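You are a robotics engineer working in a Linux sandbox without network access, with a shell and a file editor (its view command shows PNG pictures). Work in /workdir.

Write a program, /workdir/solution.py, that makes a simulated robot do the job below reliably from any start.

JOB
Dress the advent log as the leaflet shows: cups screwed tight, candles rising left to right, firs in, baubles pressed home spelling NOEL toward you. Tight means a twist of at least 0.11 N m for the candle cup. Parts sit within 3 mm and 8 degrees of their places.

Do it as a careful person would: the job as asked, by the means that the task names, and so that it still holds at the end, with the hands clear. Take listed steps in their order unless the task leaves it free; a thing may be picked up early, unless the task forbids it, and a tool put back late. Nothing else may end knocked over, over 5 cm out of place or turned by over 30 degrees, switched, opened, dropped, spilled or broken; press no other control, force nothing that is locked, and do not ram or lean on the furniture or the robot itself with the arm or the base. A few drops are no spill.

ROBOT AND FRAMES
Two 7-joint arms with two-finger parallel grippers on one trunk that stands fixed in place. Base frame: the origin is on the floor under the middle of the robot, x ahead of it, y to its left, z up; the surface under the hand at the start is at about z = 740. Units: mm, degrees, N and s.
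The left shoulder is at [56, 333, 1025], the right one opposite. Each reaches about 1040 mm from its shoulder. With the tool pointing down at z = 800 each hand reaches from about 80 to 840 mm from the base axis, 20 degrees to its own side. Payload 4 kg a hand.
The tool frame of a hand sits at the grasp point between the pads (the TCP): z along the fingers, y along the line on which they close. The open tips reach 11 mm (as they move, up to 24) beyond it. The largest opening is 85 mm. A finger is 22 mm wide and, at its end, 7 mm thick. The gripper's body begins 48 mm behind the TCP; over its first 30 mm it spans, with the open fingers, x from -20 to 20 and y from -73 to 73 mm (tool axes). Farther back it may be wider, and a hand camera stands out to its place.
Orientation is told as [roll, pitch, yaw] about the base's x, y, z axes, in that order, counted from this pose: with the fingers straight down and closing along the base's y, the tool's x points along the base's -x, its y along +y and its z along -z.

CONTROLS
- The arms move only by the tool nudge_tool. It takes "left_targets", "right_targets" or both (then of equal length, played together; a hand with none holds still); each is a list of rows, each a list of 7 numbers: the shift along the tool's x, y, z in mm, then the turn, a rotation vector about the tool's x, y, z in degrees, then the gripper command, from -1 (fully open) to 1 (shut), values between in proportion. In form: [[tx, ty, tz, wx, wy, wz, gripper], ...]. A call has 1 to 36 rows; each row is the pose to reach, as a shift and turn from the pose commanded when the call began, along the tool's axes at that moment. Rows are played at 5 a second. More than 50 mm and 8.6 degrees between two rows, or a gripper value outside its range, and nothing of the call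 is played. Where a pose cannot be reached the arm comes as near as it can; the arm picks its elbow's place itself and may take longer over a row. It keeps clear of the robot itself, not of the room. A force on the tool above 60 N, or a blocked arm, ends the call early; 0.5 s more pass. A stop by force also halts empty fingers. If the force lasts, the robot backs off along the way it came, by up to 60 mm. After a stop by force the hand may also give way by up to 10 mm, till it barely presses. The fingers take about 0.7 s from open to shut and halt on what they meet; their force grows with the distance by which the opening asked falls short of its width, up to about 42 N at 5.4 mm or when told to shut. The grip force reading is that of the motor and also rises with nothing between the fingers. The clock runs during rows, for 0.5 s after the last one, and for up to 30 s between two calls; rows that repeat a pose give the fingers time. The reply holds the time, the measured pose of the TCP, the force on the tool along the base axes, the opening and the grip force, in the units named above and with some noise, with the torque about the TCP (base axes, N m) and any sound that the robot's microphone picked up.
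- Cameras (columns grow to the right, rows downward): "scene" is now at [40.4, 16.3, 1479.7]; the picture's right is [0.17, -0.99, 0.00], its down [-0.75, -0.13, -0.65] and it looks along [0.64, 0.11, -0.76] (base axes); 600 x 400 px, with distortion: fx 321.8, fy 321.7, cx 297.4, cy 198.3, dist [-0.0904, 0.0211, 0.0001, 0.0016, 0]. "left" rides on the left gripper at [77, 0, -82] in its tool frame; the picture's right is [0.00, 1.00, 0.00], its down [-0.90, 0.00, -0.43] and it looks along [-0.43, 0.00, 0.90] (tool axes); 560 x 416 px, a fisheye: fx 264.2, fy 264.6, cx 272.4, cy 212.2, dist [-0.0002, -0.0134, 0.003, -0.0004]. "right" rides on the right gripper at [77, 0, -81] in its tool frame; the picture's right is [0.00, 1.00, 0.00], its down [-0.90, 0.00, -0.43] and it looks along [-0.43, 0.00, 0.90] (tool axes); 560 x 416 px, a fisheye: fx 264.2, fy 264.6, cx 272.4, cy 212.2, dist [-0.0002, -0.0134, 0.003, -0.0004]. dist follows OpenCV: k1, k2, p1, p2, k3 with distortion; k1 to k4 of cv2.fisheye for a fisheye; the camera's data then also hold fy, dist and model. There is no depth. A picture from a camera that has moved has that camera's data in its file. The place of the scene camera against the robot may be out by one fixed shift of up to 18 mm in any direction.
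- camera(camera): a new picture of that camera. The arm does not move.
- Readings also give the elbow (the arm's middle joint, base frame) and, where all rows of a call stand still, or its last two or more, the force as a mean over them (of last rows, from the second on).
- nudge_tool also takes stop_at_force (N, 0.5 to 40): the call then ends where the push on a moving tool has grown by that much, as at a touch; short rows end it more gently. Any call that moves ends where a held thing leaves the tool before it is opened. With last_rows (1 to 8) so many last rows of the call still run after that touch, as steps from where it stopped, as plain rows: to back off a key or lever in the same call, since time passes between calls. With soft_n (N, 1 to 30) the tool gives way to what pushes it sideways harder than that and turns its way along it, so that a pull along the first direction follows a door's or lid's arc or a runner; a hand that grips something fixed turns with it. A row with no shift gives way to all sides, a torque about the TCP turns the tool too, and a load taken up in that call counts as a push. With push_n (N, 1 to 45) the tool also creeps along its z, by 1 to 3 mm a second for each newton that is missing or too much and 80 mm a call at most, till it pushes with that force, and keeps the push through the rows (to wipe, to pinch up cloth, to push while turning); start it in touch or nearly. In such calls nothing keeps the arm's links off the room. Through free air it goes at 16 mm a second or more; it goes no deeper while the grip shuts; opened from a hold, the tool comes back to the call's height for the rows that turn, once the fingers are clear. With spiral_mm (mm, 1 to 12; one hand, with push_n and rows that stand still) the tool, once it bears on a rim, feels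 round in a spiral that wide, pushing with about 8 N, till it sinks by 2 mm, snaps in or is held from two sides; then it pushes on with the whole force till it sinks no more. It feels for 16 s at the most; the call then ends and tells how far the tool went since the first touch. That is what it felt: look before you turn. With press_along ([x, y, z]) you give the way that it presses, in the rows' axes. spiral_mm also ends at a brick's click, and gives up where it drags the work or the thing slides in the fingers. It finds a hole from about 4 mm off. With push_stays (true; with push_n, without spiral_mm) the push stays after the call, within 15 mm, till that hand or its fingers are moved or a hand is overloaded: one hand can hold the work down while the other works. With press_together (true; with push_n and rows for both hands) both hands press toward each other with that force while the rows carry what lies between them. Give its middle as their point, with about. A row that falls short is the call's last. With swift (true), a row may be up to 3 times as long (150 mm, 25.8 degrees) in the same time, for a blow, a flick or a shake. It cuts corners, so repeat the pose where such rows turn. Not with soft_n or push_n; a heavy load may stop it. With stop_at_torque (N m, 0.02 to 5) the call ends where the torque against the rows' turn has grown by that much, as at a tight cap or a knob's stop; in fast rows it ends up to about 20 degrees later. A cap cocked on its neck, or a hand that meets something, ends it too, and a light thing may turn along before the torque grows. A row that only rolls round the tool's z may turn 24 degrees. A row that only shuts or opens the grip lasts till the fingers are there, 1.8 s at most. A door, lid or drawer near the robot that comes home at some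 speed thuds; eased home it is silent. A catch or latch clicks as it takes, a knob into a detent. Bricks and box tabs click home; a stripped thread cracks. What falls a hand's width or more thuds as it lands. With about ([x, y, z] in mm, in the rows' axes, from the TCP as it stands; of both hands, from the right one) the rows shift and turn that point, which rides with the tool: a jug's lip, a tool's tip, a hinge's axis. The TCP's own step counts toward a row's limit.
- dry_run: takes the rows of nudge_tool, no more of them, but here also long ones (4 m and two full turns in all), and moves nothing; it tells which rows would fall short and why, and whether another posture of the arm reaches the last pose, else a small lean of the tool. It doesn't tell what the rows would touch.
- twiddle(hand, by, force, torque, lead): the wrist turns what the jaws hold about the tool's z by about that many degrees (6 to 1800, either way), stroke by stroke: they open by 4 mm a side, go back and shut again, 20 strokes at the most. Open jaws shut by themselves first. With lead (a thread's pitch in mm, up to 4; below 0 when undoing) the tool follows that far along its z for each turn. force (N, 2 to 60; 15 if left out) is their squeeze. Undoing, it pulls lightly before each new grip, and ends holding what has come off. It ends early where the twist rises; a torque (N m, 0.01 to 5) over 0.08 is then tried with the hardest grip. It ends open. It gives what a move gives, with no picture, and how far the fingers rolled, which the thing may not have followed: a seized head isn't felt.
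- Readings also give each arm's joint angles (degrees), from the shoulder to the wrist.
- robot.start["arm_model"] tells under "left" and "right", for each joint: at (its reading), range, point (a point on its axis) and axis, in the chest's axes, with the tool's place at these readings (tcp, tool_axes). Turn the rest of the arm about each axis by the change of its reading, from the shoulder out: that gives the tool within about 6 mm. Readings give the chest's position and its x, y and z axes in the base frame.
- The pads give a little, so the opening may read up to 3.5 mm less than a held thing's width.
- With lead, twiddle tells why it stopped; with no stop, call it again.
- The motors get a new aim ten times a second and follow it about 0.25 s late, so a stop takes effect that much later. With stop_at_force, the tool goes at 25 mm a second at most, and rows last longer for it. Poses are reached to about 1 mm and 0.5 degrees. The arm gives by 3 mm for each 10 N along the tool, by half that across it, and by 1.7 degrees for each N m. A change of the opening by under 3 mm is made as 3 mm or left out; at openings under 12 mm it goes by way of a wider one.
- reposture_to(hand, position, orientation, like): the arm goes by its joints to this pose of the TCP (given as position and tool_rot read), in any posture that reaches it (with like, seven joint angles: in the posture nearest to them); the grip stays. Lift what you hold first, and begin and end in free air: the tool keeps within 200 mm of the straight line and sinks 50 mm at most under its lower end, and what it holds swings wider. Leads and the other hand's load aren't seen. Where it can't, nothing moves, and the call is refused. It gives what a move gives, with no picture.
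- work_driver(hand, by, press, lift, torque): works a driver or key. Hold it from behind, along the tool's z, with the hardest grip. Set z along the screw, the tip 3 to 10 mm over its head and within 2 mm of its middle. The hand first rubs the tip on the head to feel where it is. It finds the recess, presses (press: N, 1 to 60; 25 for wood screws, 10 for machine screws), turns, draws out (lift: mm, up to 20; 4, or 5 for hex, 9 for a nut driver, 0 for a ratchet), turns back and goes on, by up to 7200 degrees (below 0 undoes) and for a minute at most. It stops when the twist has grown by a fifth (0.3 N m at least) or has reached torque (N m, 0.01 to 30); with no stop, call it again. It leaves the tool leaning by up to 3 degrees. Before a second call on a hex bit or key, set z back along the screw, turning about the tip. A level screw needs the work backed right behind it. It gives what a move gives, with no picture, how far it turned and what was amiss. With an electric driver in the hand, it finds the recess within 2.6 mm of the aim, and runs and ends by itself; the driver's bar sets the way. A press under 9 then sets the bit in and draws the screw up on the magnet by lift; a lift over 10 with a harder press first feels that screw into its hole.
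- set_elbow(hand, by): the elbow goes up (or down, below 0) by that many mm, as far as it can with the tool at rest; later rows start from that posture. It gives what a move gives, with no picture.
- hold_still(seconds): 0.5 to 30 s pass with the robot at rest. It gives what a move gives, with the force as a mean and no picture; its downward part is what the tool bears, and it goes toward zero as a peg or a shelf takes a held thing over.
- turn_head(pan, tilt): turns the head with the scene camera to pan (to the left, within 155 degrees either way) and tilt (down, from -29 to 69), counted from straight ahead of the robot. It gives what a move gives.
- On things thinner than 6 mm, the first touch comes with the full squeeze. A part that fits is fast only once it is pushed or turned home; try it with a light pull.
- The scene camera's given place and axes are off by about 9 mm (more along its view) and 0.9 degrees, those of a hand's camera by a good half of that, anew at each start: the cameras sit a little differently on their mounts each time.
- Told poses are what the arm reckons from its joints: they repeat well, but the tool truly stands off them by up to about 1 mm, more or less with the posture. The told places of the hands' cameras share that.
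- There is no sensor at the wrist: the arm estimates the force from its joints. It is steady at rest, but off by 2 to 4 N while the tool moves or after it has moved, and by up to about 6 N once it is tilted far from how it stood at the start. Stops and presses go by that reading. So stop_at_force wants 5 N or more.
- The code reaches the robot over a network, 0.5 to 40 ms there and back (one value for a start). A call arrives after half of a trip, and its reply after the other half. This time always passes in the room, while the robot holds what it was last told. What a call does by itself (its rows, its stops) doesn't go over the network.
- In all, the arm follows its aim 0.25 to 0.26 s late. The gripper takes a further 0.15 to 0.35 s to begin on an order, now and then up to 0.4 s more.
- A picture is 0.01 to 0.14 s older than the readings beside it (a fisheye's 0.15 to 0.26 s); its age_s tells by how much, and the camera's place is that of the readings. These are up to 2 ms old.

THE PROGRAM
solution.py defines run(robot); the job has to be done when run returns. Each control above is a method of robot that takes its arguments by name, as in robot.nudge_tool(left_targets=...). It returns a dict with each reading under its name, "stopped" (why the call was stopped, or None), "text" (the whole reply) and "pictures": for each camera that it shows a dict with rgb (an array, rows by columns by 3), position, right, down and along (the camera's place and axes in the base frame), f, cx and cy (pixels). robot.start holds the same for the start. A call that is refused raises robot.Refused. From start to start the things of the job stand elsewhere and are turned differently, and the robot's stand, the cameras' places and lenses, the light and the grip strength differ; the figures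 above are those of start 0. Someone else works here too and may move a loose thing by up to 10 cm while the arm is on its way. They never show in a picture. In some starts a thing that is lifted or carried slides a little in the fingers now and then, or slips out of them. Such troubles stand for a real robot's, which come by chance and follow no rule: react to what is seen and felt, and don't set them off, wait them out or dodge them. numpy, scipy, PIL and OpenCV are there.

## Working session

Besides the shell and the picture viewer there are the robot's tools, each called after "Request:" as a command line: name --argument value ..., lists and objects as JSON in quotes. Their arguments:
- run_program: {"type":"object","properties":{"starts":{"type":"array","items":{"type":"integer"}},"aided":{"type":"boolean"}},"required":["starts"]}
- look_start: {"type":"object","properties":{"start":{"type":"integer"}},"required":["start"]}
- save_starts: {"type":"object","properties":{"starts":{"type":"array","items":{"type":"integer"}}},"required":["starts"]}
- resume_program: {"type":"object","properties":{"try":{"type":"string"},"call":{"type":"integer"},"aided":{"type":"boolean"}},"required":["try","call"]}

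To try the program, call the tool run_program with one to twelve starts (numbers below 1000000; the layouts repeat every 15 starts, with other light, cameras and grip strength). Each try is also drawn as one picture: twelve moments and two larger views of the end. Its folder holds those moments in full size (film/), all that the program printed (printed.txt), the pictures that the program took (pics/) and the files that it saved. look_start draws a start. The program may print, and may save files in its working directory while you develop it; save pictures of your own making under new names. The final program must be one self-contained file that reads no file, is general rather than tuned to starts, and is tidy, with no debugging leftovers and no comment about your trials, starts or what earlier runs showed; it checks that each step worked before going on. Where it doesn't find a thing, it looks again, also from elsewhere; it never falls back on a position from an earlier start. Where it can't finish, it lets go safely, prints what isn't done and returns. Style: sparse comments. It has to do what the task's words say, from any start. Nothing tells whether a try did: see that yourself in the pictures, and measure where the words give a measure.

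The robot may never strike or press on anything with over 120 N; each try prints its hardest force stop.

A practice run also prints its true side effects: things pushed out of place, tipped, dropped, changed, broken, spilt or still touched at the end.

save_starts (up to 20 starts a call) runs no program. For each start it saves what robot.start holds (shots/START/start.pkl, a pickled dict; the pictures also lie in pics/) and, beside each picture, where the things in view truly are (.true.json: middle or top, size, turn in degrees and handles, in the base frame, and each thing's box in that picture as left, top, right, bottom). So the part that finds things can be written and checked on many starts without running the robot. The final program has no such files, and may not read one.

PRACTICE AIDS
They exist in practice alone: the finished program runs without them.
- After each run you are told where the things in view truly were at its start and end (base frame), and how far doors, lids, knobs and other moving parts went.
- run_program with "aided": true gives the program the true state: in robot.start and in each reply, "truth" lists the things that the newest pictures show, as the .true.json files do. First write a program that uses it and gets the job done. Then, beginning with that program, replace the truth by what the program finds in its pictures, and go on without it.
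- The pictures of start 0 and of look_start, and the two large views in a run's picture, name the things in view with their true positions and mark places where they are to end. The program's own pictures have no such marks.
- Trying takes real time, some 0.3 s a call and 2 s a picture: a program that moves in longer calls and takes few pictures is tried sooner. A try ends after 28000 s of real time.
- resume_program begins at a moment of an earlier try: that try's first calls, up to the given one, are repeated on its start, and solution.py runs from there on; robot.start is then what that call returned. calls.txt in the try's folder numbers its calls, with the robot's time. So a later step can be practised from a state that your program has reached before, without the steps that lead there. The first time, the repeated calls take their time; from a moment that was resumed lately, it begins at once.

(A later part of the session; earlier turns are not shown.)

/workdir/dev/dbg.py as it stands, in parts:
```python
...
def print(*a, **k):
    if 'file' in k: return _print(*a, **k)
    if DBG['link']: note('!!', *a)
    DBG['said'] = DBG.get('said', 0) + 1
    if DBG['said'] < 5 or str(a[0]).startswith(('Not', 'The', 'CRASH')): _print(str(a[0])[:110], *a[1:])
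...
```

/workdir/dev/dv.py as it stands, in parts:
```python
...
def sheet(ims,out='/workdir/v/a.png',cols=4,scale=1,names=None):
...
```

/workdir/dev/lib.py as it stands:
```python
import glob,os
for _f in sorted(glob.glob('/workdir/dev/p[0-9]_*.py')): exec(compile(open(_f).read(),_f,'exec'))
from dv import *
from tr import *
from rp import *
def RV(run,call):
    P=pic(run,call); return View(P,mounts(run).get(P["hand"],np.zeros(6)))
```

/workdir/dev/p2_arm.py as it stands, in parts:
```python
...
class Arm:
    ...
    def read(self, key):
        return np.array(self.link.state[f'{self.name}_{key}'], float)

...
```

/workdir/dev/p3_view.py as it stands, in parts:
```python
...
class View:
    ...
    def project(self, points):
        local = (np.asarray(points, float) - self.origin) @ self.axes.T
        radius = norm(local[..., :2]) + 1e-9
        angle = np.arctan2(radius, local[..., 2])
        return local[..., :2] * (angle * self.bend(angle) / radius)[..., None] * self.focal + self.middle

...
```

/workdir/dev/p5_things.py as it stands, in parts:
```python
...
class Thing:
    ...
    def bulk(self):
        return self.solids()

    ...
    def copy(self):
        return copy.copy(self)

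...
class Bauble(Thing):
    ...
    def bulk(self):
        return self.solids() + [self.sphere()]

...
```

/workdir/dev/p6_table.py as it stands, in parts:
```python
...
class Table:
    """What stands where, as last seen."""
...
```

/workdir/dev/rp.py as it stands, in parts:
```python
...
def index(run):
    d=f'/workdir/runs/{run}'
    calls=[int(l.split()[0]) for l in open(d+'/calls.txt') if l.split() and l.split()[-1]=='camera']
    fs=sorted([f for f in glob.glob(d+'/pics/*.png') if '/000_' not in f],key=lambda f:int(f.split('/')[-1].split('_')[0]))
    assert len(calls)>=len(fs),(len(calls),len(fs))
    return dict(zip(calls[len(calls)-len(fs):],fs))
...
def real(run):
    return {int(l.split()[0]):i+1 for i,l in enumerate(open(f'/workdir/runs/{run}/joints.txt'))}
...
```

Request:
run_program --starts '[51,54,55,56,57,58,59,53]' --aided true

```text
start 51: the program ran to its end; ended at 1860 s after 752 calls; force stops 0; side effects: none; picture: runs/017_start51/film.png
truly, at the start (base frame, mm): birch log middle [675.0, -79.0, 768.0], turned 117.0 degrees; advent candle middle [720.0, -424.0, 775.0], turned -90.0 degrees; advent candle middle [784.0, -360.0, 783.0], turned -90.0 degrees; advent candle middle [720.0, -360.0, 790.0], turned -90.0 degrees; advent candle middle [784.0, -424.0, 798.0], turned -90.0 degrees; flat fir middle [765.0, 254.0, 794.0], turned -90.0 degrees; flat fir middle [765.0, 174.0, 794.0], turned -90.0 degrees; candle cup middle [425.0, -304.0, 754.0], turned -111.0 degrees; letter bauble middle [683.0, 180.0, 779.0], turned -90.0 degrees; candle cup middle [463.0, -362.0, 754.0], turned -50.0 degrees; letter bauble middle [538.0, 359.0, 757.0], turned 38.0 degrees; candle cup middle [536.0, -310.0, 754.0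], turned -164.0 degrees; letter bauble middle [719.0, 315.0, 763.0], turned 117.0 degrees; candle cup middle [638.0, -397.0, 754.0], turned -36.0 degrees; letter bauble middle [382.0, 124.0, 757.0], turned 156.0 degrees; pick rack middle [683.0, 215.0, 750.0], turned -90.0 degrees
truly, at the end (base frame, mm): birch log middle [475.0, -57.0, 768.0], turned -93.0 degrees; advent candle middle [509.0, 40.0, 830.0], turned -93.0 degrees; advent candle middle [506.0, -26.0, 838.0], turned -89.0 degrees; advent candle middle [504.0, -91.0, 845.0], turned -91.0 degrees; advent candle middle [500.0, -157.0, 853.0], turned -94.0 degrees; flat fir middle [468.0, -209.0, 819.0], turned 88.0 degrees; flat fir middle [482.0, 95.0, 819.0], turned -93.0 degrees; candle cup middle [506.0, -25.0, 799.0], turned -109.0 degrees; letter bauble middle [449.0, 43.0, 805.0], turned -91.0 degrees; candle cup middle [509.0, 40.0, 799.0], turned -47.0 degrees; letter bauble middle [446.0, -23.0, 805.0], turned -91.0 degrees; candle cup middle [503.0, -91.0, 799.0], turned -162.0 degrees; letter bauble middle [443.0, -89.0, 805.0], turned -91.0 degrees; candle cup middle [500.0, -157.0, 799.0], turned -34.0 degrees; letter bauble middle [440.0, -155.0, 805.0], turned -93.0 degrees; tree topper middle [555.0, 620.0, 781.0], turned -90.0 degrees
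cup 1: the cup is no longer where it was seen
The log is dressed.

start 54: the program ran to its end; ended at 2853 s after 1335 calls; force stops 0; side effects: none; picture: runs/017_start54/film.png
truly, at the start (base frame, mm): birch log middle [691.0, 18.0, 768.0], turned -79.0 degrees; advent candle middle [781.0, -308.0, 775.0], turned -86.0 degrees; advent candle middle [840.0, -239.0, 783.0], turned -86.0 degrees; advent candle middle [776.0, -244.0, 790.0], turned -86.0 degrees; advent candle middle [845.0, -303.0, 798.0], turned -86.0 degrees; flat fir middle [760.0, 340.0, 794.0], turned -91.0 degrees; flat fir middle [759.0, 260.0, 794.0], turned -91.0 degrees; candle cup middle [551.0, -296.0, 754.0], turned -160.0 degrees; letter bauble middle [677.0, 267.0, 779.0], turned -91.0 degrees; candle cup middle [368.0, -328.0, 754.0], turned -126.0 degrees; letter bauble middle [443.0, 373.0, 757.0], turned -83.0 degrees; candle cup middle [532.0, -149.0, 754.0], turned -94.0 degrees; letter bauble middle [723.0, 421.0, 757.0], turned -9.0 degrees; candle cup middle [560.0, -241.0, 754.0], turned -63.0 degrees; letter bauble middle [532.0, 91.0, 757.0], turned -140.0 degrees; pick rack middle [677.0, 302.0, 750.0], turned -91.0 degrees
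truly, at the end (base frame, mm): birch log middle [488.0, 6.0, 768.0], turned -90.0 degrees; advent candle middle [517.0, 105.0, 830.0], turned -90.0 degrees; advent candle middle [518.0, 39.0, 838.0], turned -89.0 degrees; advent candle middle [517.0, -27.0, 845.0], turned -87.0 degrees; advent candle middle [518.0, -94.0, 853.0], turned -93.0 degrees; flat fir middle [488.0, -146.0, 819.0], turned -90.0 degrees; flat fir middle [488.0, 157.0, 819.0], turned -90.0 degrees; candle cup middle [518.0, -27.0, 799.0], turned -139.0 degrees; letter bauble middle [458.0, 105.0, 805.0], turned -89.0 degrees; candle cup middle [518.0, 105.0, 799.0], turned -124.0 degrees; letter bauble middle [458.0, 39.0, 805.0], turned -89.0 degrees; candle cup middle [518.0, 39.0, 799.0], turned -91.0 degrees; letter bauble middle [458.0, -27.0, 805.0], turned -87.0 degrees; candle cup middle [518.0, -93.0, 799.0], turned -60.0 degrees; letter bauble middle [458.0, -93.0, 805.0], turned -91.0 degrees
fir 2: the left arm was stopped: stopped in row 16 (left hand): the held thing left the tool; the commanded po
fir 2: the left arm was stopped: stopped in row 4 (left hand): the held thing left the tool; the commanded pos
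fir 1: the fir does not go in
bauble 2: the left arm was stopped: stopped in row 2 (left hand): the held thing left the tool; the commanded 
The log is dressed.

start 55: the program ran to its end; ended at 456 s after 173 calls; force stops 0; side effects: none; picture: runs/017_start55/film.png
truly, at the start (base frame, mm): birch log middle [611.0, -59.0, 768.0], turned 54.0 degrees; advent candle middle [705.0, -432.0, 775.0], turned -85.0 degrees; advent candle middle [763.0, -363.0, 783.0], turned -85.0 degrees; advent candle middle [699.0, -369.0, 790.0], turned -85.0 degrees; advent candle middle [768.0, -427.0, 798.0], turned -85.0 degrees; flat fir middle [747.0, 255.0, 794.0], turned -90.0 degrees; flat fir middle [747.0, 175.0, 794.0], turned -90.0 degrees; candle cup middle [506.0, -274.0, 754.0], turned -90.0 degrees; letter bauble middle [665.0, 180.0, 779.0], turned -90.0 degrees; candle cup middle [531.0, -368.0, 754.0], turned -160.0 degrees; letter bauble middle [420.0, 215.0, 757.0], turned -97.0 degrees; candle cup middle [675.0, -296.0, 754.0], turned 74.0 degrees; letter bauble middle [642.0, 317.0, 757.0], turned -69.0 degrees; candle cup middle [624.0, -382.0, 754.0], turned -93.0 degrees; letter bauble middle [590.0, 180.0, 779.0], turned -90.0 degrees; tree topper middle [555.0, 620.0, 781.0], turned -90.0 degrees
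truly, at the end (base frame, mm): birch log middle [508.0, -65.0, 768.0], turned -32.0 degrees; advent candle middle [705.0, -432.0, 775.0], turned -85.0 degrees; advent candle middle [763.0, -363.0, 783.0], turned -85.0 degrees; advent candle middle [699.0, -369.0, 790.0], turned -85.0 degrees; advent candle middle [768.0, -427.0, 798.0], turned -85.0 degrees; flat fir middle [747.0, 255.0, 794.0], turned -90.0 degrees; flat fir middle [747.0, 175.0, 794.0], turned -90.0 degrees; candle cup middle [424.0, -344.0, 754.0], turned -90.0 degrees; letter bauble middle [665.0, 180.0, 779.0], turned -90.0 degrees; candle cup middle [531.0, -368.0, 754.0], turned -160.0 degrees; letter bauble middle [420.0, 215.0, 757.0], turned -97.0 degrees; candle cup middle [675.0, -296.0, 754.0], turned 74.0 degrees; letter bauble middle [642.0, 317.0, 757.0], turned -69.0 degrees; candle cup middle [624.0, -382.0, 754.0], turned -93.0 degrees; letter bauble middle [590.0, 180.0, 779.0], turned -90.0 degrees; tree topper middle [555.0, 620.0, 781.0], turned -90.0 degrees
placing the log: the cup is no longer where it was seen
placing the log: the cup is no longer where it was seen
placing the log: the cup is no longer where it was seen
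placing the log: the cup is no longer where it was seen
Not done: everything

start 56: the program ran to its end; ended at 1610 s after 607 calls; force stops 0; side effects: none; picture: runs/017_start56/film.png
truly, at the start (base frame, mm): birch log middle [637.0, 19.0, 768.0], turned -98.0 degrees; advent candle middle [695.0, -329.0, 775.0], turned -84.0 degrees; advent candle middle [752.0, -259.0, 783.0], turned -84.0 degrees; advent candle middle [689.0, -266.0, 790.0], turned -84.0 degrees; advent candle middle [759.0, -323.0, 798.0], turned -84.0 degrees; flat fir middle [787.0, 379.0, 794.0], turned -94.0 degrees; flat fir middle [782.0, 299.0, 794.0], turned -94.0 degrees; candle cup middle [516.0, -158.0, 754.0], turned -63.0 degrees; letter bauble middle [700.0, 310.0, 779.0], turned -94.0 degrees; candle cup middle [555.0, -357.0, 754.0], turned 155.0 degrees; letter bauble middle [407.0, 364.0, 757.0], turned 24.0 degrees; candle cup middle [584.0, -225.0, 754.0], turned -85.0 degrees; letter bauble middle [705.0, 380.0, 779.0], turned -94.0 degrees; candle cup middle [528.0, -263.0, 754.0], turned -102.0 degrees; letter bauble middle [478.0, 171.0, 757.0], turned 145.0 degrees; pick rack middle [703.0, 345.0, 750.0], turned -94.0 degrees
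truly, at the end (base frame, mm): birch log middle [493.0, 29.0, 768.0], turned -90.0 degrees; advent candle middle [523.0, 128.0, 830.0], turned -91.0 degrees; advent candle middle [523.0, 62.0, 838.0], turned -90.0 degrees; advent candle middle [523.0, -4.0, 845.0], turned -90.0 degrees; advent candle middle [523.0, -70.0, 853.0], turned -92.0 degrees; flat fir middle [494.0, 181.0, 819.0], turned -90.0 degrees; flat fir middle [493.0, -123.0, 819.0], turned 90.0 degrees; candle cup middle [524.0, 128.0, 799.0], turned -62.0 degrees; letter bauble middle [464.0, 128.0, 805.0], turned -90.0 degrees; candle cup middle [523.0, -4.0, 799.0], turned -142.0 degrees; letter bauble middle [463.0, 62.0, 805.0], turned -90.0 degrees; candle cup middle [523.0, -70.0, 799.0], turned -83.0 degrees; letter bauble middle [463.0, -4.0, 805.0], turned -89.0 degrees; candle cup middle [523.0, 62.0, 799.0], turned -98.0 degrees; letter bauble middle [463.0, -70.0, 805.0], turned -90.0 degrees
The log is dressed.

start 57: the program ran to its end; ended at 1696 s after 658 calls; force stops 0; side effects: none; picture: runs/017_start57/film.png
truly, at the start (base frame, mm): birch log middle [711.0, -20.0, 768.0], turned -100.0 degrees; advent candle middle [713.0, -342.0, 775.0], turned -90.0 degrees; advent candle middle [777.0, -278.0, 783.0], turned -90.0 degrees; advent candle middle [713.0, -278.0, 790.0], turned -90.0 degrees; advent candle middle [777.0, -342.0, 798.0], turned -90.0 degrees; flat fir middle [747.0, 305.0, 794.0], turned -90.0 degrees; flat fir middle [747.0, 225.0, 794.0], turned -90.0 degrees; candle cup middle [515.0, -232.0, 754.0], turned -26.0 degrees; letter bauble middle [665.0, 230.0, 779.0], turned -90.0 degrees; candle cup middle [492.0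, -350.0, 754.0], turned -168.0 degrees; letter bauble middle [489.0, 364.0, 757.0], turned -28.0 degrees; candle cup middle [595.0, -245.0, 754.0], turned -130.0 degrees; letter bauble middle [592.0, 382.0, 757.0], turned 125.0 degrees; candle cup middle [611.0, -382.0, 754.0], turned -32.0 degrees; letter bauble middle [427.0, 125.0, 757.0], turned 171.0 degrees; pick rack middle [665.0, 265.0, 750.0], turned -90.0 degrees
truly, at the end (base frame, mm): birch log middle [495.0, -46.0, 768.0], turned -91.0 degrees; advent candle middle [526.0, 53.0, 830.0], turned -90.0 degrees; advent candle middle [525.0, -13.0, 838.0], turned -90.0 degrees; advent candle middle [525.0, -79.0, 845.0], turned -91.0 degrees; advent candle middle [523.0, -145.0, 853.0], turned -92.0 degrees; flat fir middle [493.0, -197.0, 819.0], turned 89.0 degrees; flat fir middle [497.0, 106.0, 819.0], turned -90.0 degrees; candle cup middle [526.0, 53.0, 799.0], turned -23.0 degrees; letter bauble middle [466.0, 54.0, 805.0], turned -90.0 degrees; candle cup middle [526.0, -13.0, 799.0], turned -166.0 degrees; letter bauble middle [466.0, -12.0, 805.0], turned -90.0 degrees; candle cup middle [525.0, -79.0, 799.0], turned -127.0 degrees; letter bauble middle [465.0, -78.0, 805.0], turned -89.0 degrees; candle cup middle [524.0, -145.0, 799.0], turned -27.0 degrees; letter bauble middle [464.0, -144.0, 805.0], turned -91.0 degrees
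cup 4: the right fingers closed to 0 mm instead of 30 mm
The log is dressed.

start 58: the program ran to its end; ended at 1740 s after 733 calls; force stops 0; side effects: none; picture: runs/017_start58/film.png
truly, at the start (base frame, mm): birch log middle [671.0, 16.0, 768.0], turned -90.0 degrees; advent candle middle [725.0, -298.0, 775.0], turned -93.0 degrees; advent candle middle [793.0, -238.0, 783.0], turned -93.0 degrees; advent candle middle [729.0, -234.0, 790.0], turned -93.0 degrees; advent candle middle [789.0, -302.0, 798.0], turned -93.0 degrees; flat fir middle [749.0, 328.0, 794.0], turned -94.0 degrees; flat fir middle [744.0, 249.0, 794.0], turned -94.0 degrees; candle cup middle [474.0, -128.0, 754.0], turned 84.0 degrees; letter bauble middle [662.0, 259.0, 779.0], turned -94.0 degrees; candle cup middle [657.0, -341.0, 754.0], turned -90.0 degrees; letter bauble middle [570.0, 388.0, 765.0], turned 72.0 degrees; candle cup middle [621.0, -227.0, 754.0], turned 34.0 degrees; letter bauble middle [670.0, 419.0, 757.0], turned -24.0 degrees; candle cup middle [551.0, -315.0, 754.0], turned -173.0 degrees; letter bauble middle [554.0, 218.0, 765.0], turned -117.0 degrees; pick rack middle [665.0, 294.0, 750.0], turned -94.0 degrees
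truly, at the end (base frame, mm): birch log middle [494.0, 4.0, 768.0], turned -91.0 degrees; advent candle middle [526.0, 103.0, 830.0], turned -92.0 degrees; advent candle middle [525.0, 37.0, 838.0], turned -90.0 degrees; advent candle middle [524.0, -29.0, 845.0], turned -90.0 degrees; advent candle middle [523.0, -95.0, 853.0], turned -92.0 degrees; flat fir middle [496.0, 156.0, 819.0], turned -90.0 degrees; flat fir middle [492.0, -148.0, 819.0], turned 89.0 degrees; candle cup middle [526.0, 103.0, 799.0], turned 82.0 degrees; letter bauble middle [466.0, 104.0, 805.0], turned -93.0 degrees; candle cup middle [523.0, -95.0, 799.0], turned -88.0 degrees; letter bauble middle [465.0, 38.0, 805.0], turned -90.0 degrees; candle cup middle [524.0, -29.0, 799.0], turned 35.0 degrees; letter bauble middle [464.0, -28.0, 805.0], turned -90.0 degrees; candle cup middle [525.0, 37.0, 799.0], turned -172.0 degrees; letter bauble middle [463.0, -94.0, 805.0], turned -91.0 degrees
The log is dressed.

start 59: the program ran to its end; ended at 3100 s after 1413 calls; force stops 0; side effects: none; picture: runs/017_start59/film.png
truly, at the start (base frame, mm): birch log middle [688.0, 118.0, 768.0], turned -89.0 degrees; advent candle middle [706.0, -223.0, 775.0], turned -87.0 degrees; advent candle middle [767.0, -156.0, 783.0], turned -87.0 degrees; advent candle middle [703.0, -159.0, 790.0], turned -87.0 degrees; advent candle middle [770.0, -220.0, 798.0], turned -87.0 degrees; flat fir middle [680.0, 512.0, 794.0], turned -65.0 degrees; flat fir middle [714.0, 440.0, 794.0], turned -65.0 degrees; candle cup middle [528.0, -13.0, 754.0], turned -2.0 degrees; letter bauble middle [637.0, 410.0, 779.0], turned -65.0 degrees; candle cup middle [525.0, -158.0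, 754.0], turned -148.0 degrees; letter bauble middle [519.0, 327.0, 757.0], turned 146.0 degrees; candle cup middle [566.0, -67.0, 754.0], turned 22.0 degrees; letter bauble middle [608.0, 473.0, 779.0], turned -65.0 degrees; candle cup middle [607.0, -158.0, 754.0], turned -86.0 degrees; letter bauble middle [538.0, 177.0, 757.0], turned 98.0 degrees; pick rack middle [623.0, 442.0, 750.0], turned -65.0 degrees
truly, at the end (base frame, mm): birch log middle [505.0, 50.0, 768.0], turned -92.0 degrees; advent candle middle [537.0, 147.0, 830.0], turned -92.0 degrees; advent candle middle [536.0, 82.0, 838.0], turned -91.0 degrees; advent candle middle [533.0, 16.0, 845.0], turned -92.0 degrees; advent candle middle [531.0, -50.0, 853.0], turned -94.0 degrees; flat fir middle [499.0, -102.0, 819.0], turned 88.0 degrees; flat fir middle [509.0, 202.0, 819.0], turned -92.0 degrees; candle cup middle [533.0, 16.0, 799.0], turned -5.0 degrees; letter bauble middle [478.0, 150.0, 805.0], turned -92.0 degrees; candle cup middle [536.0, 82.0, 799.0], turned -150.0 degrees; letter bauble middle [476.0, 84.0, 805.0], turned -90.0 degrees; candle cup middle [538.0, 148.0, 799.0], turned 21.0 degrees; letter bauble middle [473.0, 18.0, 805.0], turned -90.0 degrees; candle cup middle [531.0, -50.0, 799.0], turned -90.0 degrees; letter bauble middle [471.0, -48.0, 805.0], turned -83.0 degrees; pick rack middle [622.0, 441.0, 750.0], turned -65.0 degrees
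bauble 4: the front of the bauble is not found
bauble 4: the front of the bauble is not found
bauble 4: there is no room to turn the bauble
bauble 4: there is no room to turn the bauble
Not done: bauble 4

start 53: the program ran to its end; ended at 5132 s after 2565 calls; force stops 0; side effects: none; picture: runs/017_start53/film.png
truly, at the start (base frame, mm): birch log middle [671.0, 33.0, 768.0], turned -84.0 degrees; advent candle middle [741.0, -320.0, 775.0], turned -91.0 degrees; advent candle middle [806.0, -258.0, 783.0], turned -91.0 degrees; advent candle middle [742.0, -256.0, 790.0], turned -91.0 degrees; advent candle middle [805.0, -322.0, 798.0], turned -91.0 degrees; flat fir middle [779.0, 352.0, 794.0], turned -87.0 degrees; flat fir middle [783.0, 272.0, 794.0], turned -87.0 degrees; candle cup middle [421.0, -37.0, 754.0], turned -57.0 degrees; letter bauble middle [701.0, 273.0, 779.0], turned -87.0 degrees; candle cup middle [403.0, -183.0, 754.0], turned 148.0 degrees; letter bauble middle [483.0, 351.0, 757.0], turned -136.0 degrees; candle cup middle [507.0, -103.0, 754.0], turned -90.0 degrees; letter bauble middle [698.0, 343.0, 779.0], turned -87.0 degrees; candle cup middle [472.0, -246.0, 754.0], turned -178.0 degrees; letter bauble middle [517.0, 156.0, 757.0], turned -13.0 degrees; pick rack middle [699.0, 308.0, 750.0], turned -87.0 degrees
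truly, at the end (base frame, mm): birch log middle [495.0, 9.0, 768.0], turned -91.0 degrees; advent candle middle [526.0, 107.0, 830.0], turned -92.0 degrees; advent candle middle [526.0, 41.0, 838.0], turned -91.0 degrees; advent candle middle [524.0, -25.0, 845.0], turned -88.0 degrees; advent candle middle [524.0, -90.0, 853.0], turned -87.0 degrees; flat fir middle [493.0, -144.0, 819.0], turned 89.0 degrees; flat fir middle [497.0, 160.0, 819.0], turned -91.0 degrees; candle cup middle [524.0, -91.0, 799.0], turned -54.0 degrees; letter bauble middle [466.0, 108.0, 805.0], turned -90.0 degrees; candle cup middle [525.0, 41.0, 799.0], turned 149.0 degrees; letter bauble middle [465.0, 42.0, 805.0], turned -49.0 degrees; candle cup middle [526.0, 107.0, 799.0], turned -88.0 degrees; letter bauble middle [465.0, -24.0, 805.0], turned -90.0 degrees; candle cup middle [525.0, -25.0, 799.0], turned -177.0 degrees; letter bauble middle [464.0, -90.0, 805.0], turned -90.0 degrees
candle 4: the candle does not go in
fir 2: the fir does not go in
bauble 2: the front of the bauble is not found
bauble 2: the front of the bauble is not found
Not done: bauble 2
```

```bash
cd /workdir; cat > dev/n.sh <<'EOF'
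#!/bin/bash
# n.sh RUN from to [grep -v pattern]
awk -v a=$2 -v b=$3 '{n=substr($1,2)+0; if(n>=a&&n<=b)print}' /workdir/runs/$1/notes.txt | grep -v "${4:-^$}" | sed -E 's/ +/ /g; s/\[ /[/g; s/ [0-9]+s\]/]/; s/; the commanded.*//' | cut -c1-150
EOF
chmod +x dev/n.sh; dev/n.sh 017_start55 30 130; echo; grep -n "!!" runs/017_start5[349]/notes.txt | sed -E 's/runs.017_start//; s/notes.txt:[0-9]+://; s/; the comm.*//' | cut -c1-110 | head -50
```

```text
[32] mount right [2.26, -2.92, 4.58, 0.23, -0.09, -0.14] [610.9 -58.4 54.2] err [-0.1 0.6 0.2]
[32] == placing the log
[37] survey [610.9 -58.4 54.2] err [-0.1 0.6 0.2] can92* can62* can77* can107* fir* fir* N* O E L* cup cup cup cup
[41] take cup [505.7 -273.9 767.5] -30 err [-0.3 0.1 0. ] tilt 0/0 yaw -90/-90 m 0.97
[45] put down cup
[46] set_elbow [505.8 -274.2 793.5] 
[50] laid [424.1 -344.4 754. ] err [0.1 -0.4 0. ] tilt 0/0 yaw -90/-90
[52] drag ((((99.0, 30.0), 20, -8), ((-99.0, 30.0), 60, 8)), 11) 23 [514.9 -58.4 -7.5]
[68] slid [array([-2.8, 4.4, 0.6]), array([5.1, -5.9, 0.4])] [5.3, 5.5]
[73] set_elbow [620.1 -42.7 856.8] 
[80] survey [512.5 -61.1 -4.7] err [-1.5 1.9 0.3] can92* can62* can77* can107* fir* fir* N* O E L* cup cup cup cup
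[80] drag ((((-99.0, 30.0), 60, 8), ((99.0, 30.0), 120, 8)), 14) 14 [476.5 -73.1 -90. ]
[96] nudge_tool [441.5 13.7 810.5] stopped in row 13 (right hand): the held thing left the tool
[96] slid [array([-3.8, -0.4, 0.9]), array([0.6, 1.3, 0.1])] [5.5, 0.0]
[101] set_elbow [441.3 12.8 855.2] 
[107] survey [506.6 -63.5 -32.2] err [-1.4 1.5 -0.2] can92* can62* can77* can107* fir* fir* N* O E L* cup cup cup cup cup
[110] not found cup [626.6 -220. 799. ] err [-48.4 76. 45. ] tilt 0/0 yaw -90/74 m 0.00 c 0.00 r 0.00
[110] !! placing the log: the cup is no longer where it was seen
[113] set_elbow [626.6 -219.8 924.4] 
[118] survey [506.6 -63.5 -32.2] err [-1.4 1.5 -0.2] can92* can62* can77* can107* fir* fir* N* O E L* cup cup cup cup cup
[121] not found cup [627.1 -220. 799. ] err [-47.9 76. 45. ] tilt 0/0 yaw -90/74 m 0.00 c 0.00 r 0.00
[121] !! placing the log: the cup is no longer where it was seen
[124] set_elbow [627.2 -221.1 924.6] 
[129] survey [506.6 -63.5 -32.2] err [-1.4 1.5 -0.2] can92* can62* can77* can107* fir* fir* N* O E L* cup cup cup cup cup

53/[393 1053s] !! candle 4: the candle does not go in
53/[693 1545s] !! fir 2: the fir does not go in
53/[1026 2160s] !! bauble 2: the front of the bauble is not found
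53/[1156 2412s] !! bauble 2: the front of the bauble is not found
53/[1288 2666s] !! bauble 2: the front of the bauble is not found
53/[1418 2918s] !! bauble 2: the front of the bauble is not found
53/[1550 3171s] !! bauble 2: the front of the bauble is not found
53/[1679 3424s] !! bauble 2: the front of the bauble is not found
53/[1903 3852s] !! bauble 2: the front of the bauble is not found
53/[2030 4099s] !! bauble 2: the front of the bauble is not found
53/[2160 4348s] !! bauble 2: the front of the bauble is not found
53/[2289 4595s] !! bauble 2: the front of the bauble is not found
53/[2417 4842s] !! bauble 2: the front of the bauble is not found
53/[2548 5089s] !! bauble 2: the front of the bauble is not found
53/[2565 5132s] !! Not done: bauble 2
54/[362 1102s] !! fir 2: the left arm was stopped: stopped in row 16 (left hand): the held thing left the tool
54/[389 1163s] !! fir 2: the left arm was stopped: stopped in row 4 (left hand): the held thing left the tool
54/[551 1434s] !! fir 1: the fir does not go in
54/[661 1647s] !! bauble 2: the left arm was stopped: stopped in row 2 (left hand): the held thing left the to
54/[838 1933s] !! bauble 2: the bauble is no longer where it was seen
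54/[857 1985s] !! bauble 2: the bauble does not stand in its place
54/[872 2033s] !! bauble 2: the bauble cannot be gripped where it is
54/[1055 2331s] !! bauble 2: there is no room to turn the bauble
54/[1074 2386s] !! bauble 2: the bauble does not stand in its place
54/[1335 2853s] !! The log is dressed.
59/[704 1718s] !! bauble 4: the front of the bauble is not found
59/[829 1950s] !! bauble 4: the front of the bauble is not found
59/[907 2097s] !! bauble 4: there is no room to turn the bauble
59/[976 2228s] !! bauble 4: there is no room to turn the bauble
59/[1047 2370s] !! bauble 4: there is no room to turn the bauble
59/[1077 2433s] !! bauble 4: there is no room to turn the bauble
59/[1117 2526s] !! bauble 4: there is no room to turn the bauble
59/[1148 2589s] !! bauble 4: there is no room to turn the bauble
59/[1186 2668s] !! bauble 4: there is no room to turn the bauble
59/[1264 2815s] !! bauble 4: there is no room to turn the bauble
59/[1398 3059s] !! bauble 4: the front of the bauble is not found
59/[1406 3085s] !! bauble 4: there is no room to turn the bauble
59/[1413 3100s] !! Not done: bauble 4
```

```bash
cd /workdir/dev; sed -i 's/if control in (.twiddle., .set_elbow.) or/if control in ("twiddle",) or/' dbg.py; cat > h3.py <<'EOF'
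from f2 import *
import sys
run=sys.argv[1]; c=real(run)[int(sys.argv[2])]
cs=[k for k in sorted(index(run)) if k<=c][-2:]
Vs=[RV(run,k) for k in cs]
tb=Table(); tb.read(Vs); print([b.pose for b in tb.boards])
for t in tb.things: print(t.name,getattr(t,'letter',''),t.middle,t.holder,'%.2f %.2f'%(t.match,t.cover))
ims=[]
for V in Vs:
    im=np.ascontiguousarray(V.picture['rgb']).copy()
    for t in tb.things:
        for s in t.bulk(): cv2.polylines(im,[cv2.convexHull(np.round(V.project(s)*16).astype(np.int32))],True,(0,255,255),1,cv2.LINE_AA,4)
    ims.append(im[::-1,::-1])
sheet(ims,cols=2,scale=1.15)
EOF
python3 h3.py 017_start55 107 | grep -v "^candle\|^fir"; ./n.sh 017_start54 640 880 "set_elbow"
```

```text
[array([506.6, -63.6, -32.3]), array([664.1, 214.6, -90.1]), array([ 730.4, -396.9,  -85.1])]
bauble N [665.6 176.5 790.5] pick rack 0.00 0.00
bauble O [421.7 225.4 762.5] None 0.23 0.01
bauble E [640.2 325.9 762.5] None 0.04 0.01
bauble L [590.1 178.9 790.5] pick rack 0.00 0.00
cup  [ 423.1 -344.3  754. ] None 0.94 0.86
cup  [ 530.4 -367.4  754. ] None 0.94 0.88
cup  [ 626.1 -380.8  754. ] None 0.92 0.90
cup  [ 673.9 -294.5  754. ] None 0.96 0.87
cup  [ 626.1 -220.7  799. ] None 0.79 0.80
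[644] hold1 err [-0.1 -0.5 0.1] tilt 0/1 yaw -91/-90 -> tool [0. 0.4 -0.9] m 0.97
[647] in 0.3 [0.2 -0.2] calls 3 [675.4 300.8 -91.3] err [-0.6 -1.2 -0.3]
[647] leave 0.3 gap 44.9
[652] read O 0.75 0/0 yaw -91/-90
[652] read O 0.75 0/0 yaw -91/-90
[654] read O 0.78 0/0 yaw -90/-90
[655] take bauble O [598.1 337.6 797. ] 0 err [-1.2 0.6 0.5] tilt 0/0 yaw -90/-90 m 0.97
[661] nudge_tool [597.9 337.8 888. ] stopped in row 2 (left hand): the held thing left the tool
[661] !! bauble 2: the left arm was stopped: stopped in row 2 (left hand): the held thing left the tool
[669] survey [487.2 6. -90.2] err [-0.8 0. -0.2] O* E L
[672] read O 0.73 0/0 yaw -78/-78
[672] read O 0.73 0/0 yaw -78/-78
[674] read O 0.72 0/0 yaw -77/-78
[675] take bauble O [601.4 338.7 796.9] 13 err [2. 1.3 0.4] tilt 0/0 yaw -77/-78 m 0.00
[681] hold1 err [2.5 -0. -0.2] tilt 0/1 yaw -90/-90 -> tool [0. 0.5 1.9] m 0.00
[681] read O 0.56 0/1 yaw -92/-90
[776] in -5.2 [-1.1 2.2] calls 95 [487.2 6.3 -90.2] err [-0.8 0.3 -0.2]
[778] leave -12.6 gap 44.5
[780] push home
[790] read O 0.32 0/59 yaw -90/-89
[790] read O 0.32 0/59 yaw -90/-89
[790] twist bauble -95
[799] read O 0.26 0/60 yaw -114/-115
[799] read O 0.26 0/60 yaw -114/-115
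[799] twist bauble -95
[809] read O 0.26 0/62 yaw -138/-139
[809] read O 0.26 0/62 yaw -138/-139
[809] twist bauble -95
[819] read O 0.38 0/62 yaw 127/128
[819] read O 0.38 0/62 yaw 127/128
[819] twist bauble -95
[828] read O 0.19 0/62 yaw 32/30
[828] read O 0.19 0/62 yaw 32/30
[828] twist bauble -95
[838] not found bauble [430.1 34.6 814.7] err [-27.9 -70.4 -1.3] tilt 0/0 yaw -63/-90 m 0.00 c 0.00 r 0.36
[838] !! bauble 2: the bauble is no longer where it was seen
[846] not found bauble [454.5 37.5 815.5] err [-3.5 -67.5 -0.5] tilt 0/0 yaw -63/-90 m 0.00 c 0.00 r 0.36
[854] not found bauble [455.3 39.1 815.5] err [-2.7 -65.9 -0.5] tilt 0/0 yaw -63/-90 m 0.00 c 0.00 r 0.43
[857] not found bauble [457.4 39.2 815.5] err [-0.6 -65.8 -0.5] tilt 0/0 yaw -63/-90 m 0.00 c 0.00 r 0.33
[857] !! bauble 2: the bauble does not stand in its place
[863] survey [487.3 6.1 -90.2] err [-0.7 0.1 -0.2] O E L
[872] !! bauble 2: the bauble cannot be gripped where it is
[874] survey [487.3 6.1 -90.2] err [-0.7 0.1 -0.2] O E L
```

View /workdir/v/a.png

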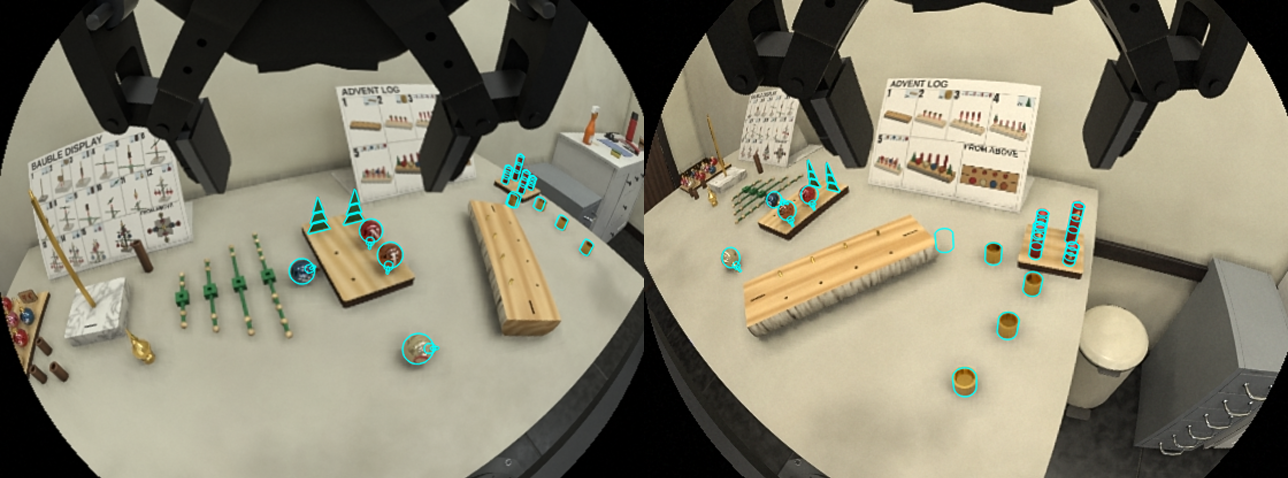

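```bash
cd /workdir/dev; ./n.sh 017_start54 345 560 "set_elbow\|==" ; echo; ./n.sh 017_start53 270 440 "set_elbow\|==\|survey"; ./n.sh 017_start53 560 740 "set_elbow\|==\|survey"
```

```text
[349] survey [488.2 6.1 -89.8] err [0.2 0.1 0.2] fir* fir* N* O E L
[356] take fir [758.4 339.9 820. ] -92 err [-1.6 -0.1 0. ] tilt 0/0 yaw -92/-91 m 0.99
[362] nudge_tool [620. 91.7 992.5] heard: thud|stopped in row 16 (left hand): the held thing left the tool
[362] !! fir 2: the left arm was stopped: stopped in row 16 (left hand): the held thing left the tool
[369] survey [488.2 6.1 -89.8] err [0.2 0.1 0.2] fir* N* O E L
[379] search fir True [666.6 72.7 743.3] err [-0.4 -0.3 1.3] tilt 88/90 yaw 7/-157 m 0.98 c 0.95
[383] take fir [648.7 116. 763.7] -67 err [0. -0.3 0. ] tilt 90/90 yaw 7/-157 m 0.98
[387] hand over
[389] nudge_tool [648.7 115.3 899.4] stopped in row 4 (left hand): the held thing left the tool
[389] !! fir 2: the left arm was stopped: stopped in row 4 (left hand): the held thing left the tool
[396] survey [488.2 6.1 -89.8] err [0.2 0.1 0.2] fir* N* O E L
[406] search fir True [668.8 73. 743. ] err [-1.2 0. 1. ] tilt 89/90 yaw 3/-157 m 0.98 c 0.95
[410] take fir [650.9 116.2 763.7] -67 err [-0.8 -0.1 0. ] tilt 90/90 yaw 4/-157 m 0.98
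[414] hand over
[417] take fir [399.7 -26. 985.2] 0 err [-0.3 0.4 0.8] tilt 45/45 yaw 0/180 m 0.98
[427] hold1 err [-0.5 -0.1 -0.3] tilt 0/1 yaw 90/-90 -> tool [0. 0. 0.] m 0.98
[432] in 0.2 [-0.4 -0.8] calls 5 [488.2 6.1 -89.8] err [0.2 0.1 0.2]
[433] leave -0.1 gap 3.9
[439] inspected fir err [-1.3 0.7 0. ] tilt 0/0 yaw 90/-90 m 0.99
[445] survey [486.8 6.7 -90.1] err [-1.2 0.7 -0.1] fir* N* O E L
[452] take fir [757.2 260.1 820. ] -92 err [-0.8 -0.9 0. ] tilt 0/0 yaw -92/-91 m 0.99
[458] hold1 err [-0.3 0.5 27.1] tilt 0/0 yaw -90/-90 -> tool [0. 0. 0.] m 0.99
[551] NOT IN 24.2 [1.3 0.2] calls 93 [486.5 6.1 -90. ] err [-1.5 0.1 -0. ]
[551] !! fir 1: the fir does not go in
[552] put down fir

[393] NOT IN 6.4 [2.2 -1.2] calls 139 [488.9 10.1 -90.3] err [-4.1 2.1 -0.3]
[393] !! candle 4: the candle does not go in
[394] put down candle
[398] laid [428.4 -323.9 799.9] err [-1.6 0.1 5.9] tilt 0/0 yaw -90/-96
[416] search candle True [429.5 -323.6 795. ] err [-0.5 0.4 1. ] tilt 0/0 yaw -68/-96 m 0.99 c 0.87
[419] take candle [429.6 -323.6 832. ] 0 err [-0.4 0.4 -0.5] tilt 0/0 yaw -90/-96 m 0.98
[425] hold1 err [-1. 0.7 -0.1] tilt 0/1 yaw -90/-97 -> tool [-0. -0.7 -3.5] m 0.99
[425] read 4 0.84 0/1 yaw -100/-97
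[429] in 2.9 [-0.4 0.4] calls 4 [491.5 8.1 -89.5] err [-1.5 0.1 0.5]
[430] leave 2.9 gap 21.6
[435] read 4 0.85 0/0 yaw -85/-86
[435] inspected candle err [-0.3 0.6 -0.5] tilt 0/0 yaw -85/-86 m 0.95
[693] NOT IN 5.5 [1.8 0.9] calls 138 [492.4 7.8 -89.6] err [-1.6 -1.2 -0.6]
[693] !! fir 2: the fir does not go in
[694] put down fir
[699] laid [448. 267.7 791.9] err [-1. 0.7 5.9] tilt 0/0 yaw 90/90
[717] search fir True [447.4 267.3 785.9] err [-1.6 0.3 -0.1] tilt 0/0 yaw 89/90 m 0.92 c 0.60
[719] take fir [447.4 267.3 812. ] 89 err [-1.6 0.3 0. ] tilt 0/0 yaw 89/90 m 0.92
[726] hold1 err [-0.1 0. 3.6] tilt 0/0 yaw 90/90 -> tool [0. 0. 0.] m 0.92
```

```bash
cd /workdir/dev; ./n.sh 017_start53 850 945 "set_elbow\|==\|survey" | uniq; echo;  ./n.sh 017_start59 540 640 "set_elbow\|==\|survey" | uniq; grep -h "twist" ../runs/017_start5[16784]/notes.txt | grep -v twiddle | grep -v "95$" | awk '{printf "%s %s; ",$4,$5}'
```

```text
[853] in 1.7 [-0.2 0.3] calls 5 [493.2 9.8 -89.2] err [-0.8 0.8 -0.2]
[854] nudge_tool 20 [461. -24.1 822.2] heard: snap
[854] leave 0.5 gap 44.9
[858] read E 0.72 0/0 yaw -89/-88
[858] inspected bauble err [-0.7 1.3 -0.5] tilt 0/0 yaw -89/-88 m 0.00
[870] take bauble O [491. 360.2 768.6] 45 err [-1.2 -0.2 0.3] tilt 62/62 yaw -134/-136 m 0.77
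[878] hold1 err [0.1 -0. -0.1] tilt 0/2 yaw -89/-91 -> tool [0. 0.4 -1.6] m 0.77
[881] in -0.3 [0.4 -0.2] calls 3 [696.6 308.5 -87.2] err [-0.4 0.5 -0.2]
[881] leave -0.3 gap 44.9
[886] read O 0.72 0/0 yaw -92/-91
[888] read O 0.78 0/0 yaw -90/-91
[889] take bauble O [614.9 340.1 796.9] 0 err [-2.5 1.1 0.5] tilt 0/0 yaw -90/-91 m 0.77
[896] hold1 err [-1.8 1.1 0.8] tilt 0/0 yaw -89/-90 -> tool [-0. -0.3 -0.6] m 0.77
[896] read O 0.80 0/0 yaw -91/-90
[901] nudge_tool [460.1 38.8 822.4] heard: snap|stopped in row 11 (left hand): the force on the tool changed by as much as was asked; the comma
[901] in 0.5 [-0.1 -1.5] calls 5 [492.8 9.7 -89.3] err [-1.2 0.7 -0.3]
[901] leave 0.5 gap 44.9
[905] read O 0.83 0/0 yaw -50/-48
[905] twist bauble -39
[915] read O 0.81 0/0 yaw -49/-48
[915] twist bauble -41
[925] read O 0.83 0/0 yaw -52/-48
[925] twist bauble -37
[935] read O 0.82 0/0 yaw -50/-48
[935] twist bauble -40
[945] read O 0.83 0/0 yaw -51/-48
[945] twist bauble -38

[545] take bauble L [425.8 346. 768.6] 94 err [-0.3 0.9 0.3] tilt 62/62 yaw -86/-85 m 0.98
[552] hold1 err [-0.8 0.9 0.2] tilt 0/0 yaw -89/-90 -> tool [-0. -0. 0.2] m 0.98
[555] in 0.6 [0. -0.4] calls 3 [621.6 442.1 -65.4] err [-0.4 1.1 -0.4]
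[555] leave 0.6 gap 45.0
[560] read L 0.55 0/0 yaw -90/-90
[564] read L 0.68 0/0 yaw -90/-90
[565] take bauble L [537.2 441.2 797. ] 0 err [0.8 0.2 0.5] tilt 0/0 yaw -90/-90 m 0.98
[573] hold1 err [1.9 1.2 -3.7] tilt 0/1 yaw -87/-87 -> tool [-0. 0.5 -4.8] m 0.98
[573] read L 0.56 0/1 yaw -86/-87
[578] in 2.2 [0.4 0.5] calls 5 [500.4 44.8 -87.4] err [0.4 0.8 -0.4]
[579] nudge_tool 20 [474.7 -55.6 818.4] heard: snap
[579] leave 0.7 gap 44.3
[583] read L 0.63 0/0 yaw -79/-78
[583] twist bauble -8
[593] read L 0.63 0/0 yaw -79/-78
[593] twist bauble -8
[604] read L 0.65 0/0 yaw -79/-78
[604] twist bauble -8
[615] read L 0.63 0/0 yaw -79/-78
[615] twist bauble -8
[624] read L 0.64 0/0 yaw -79/-78
[624] twist bauble -8
[636] read L 0.66 0/0 yaw -79/-79
[636] twist bauble -8
bauble -39; candle -5; bauble -56; bauble -50; 
```

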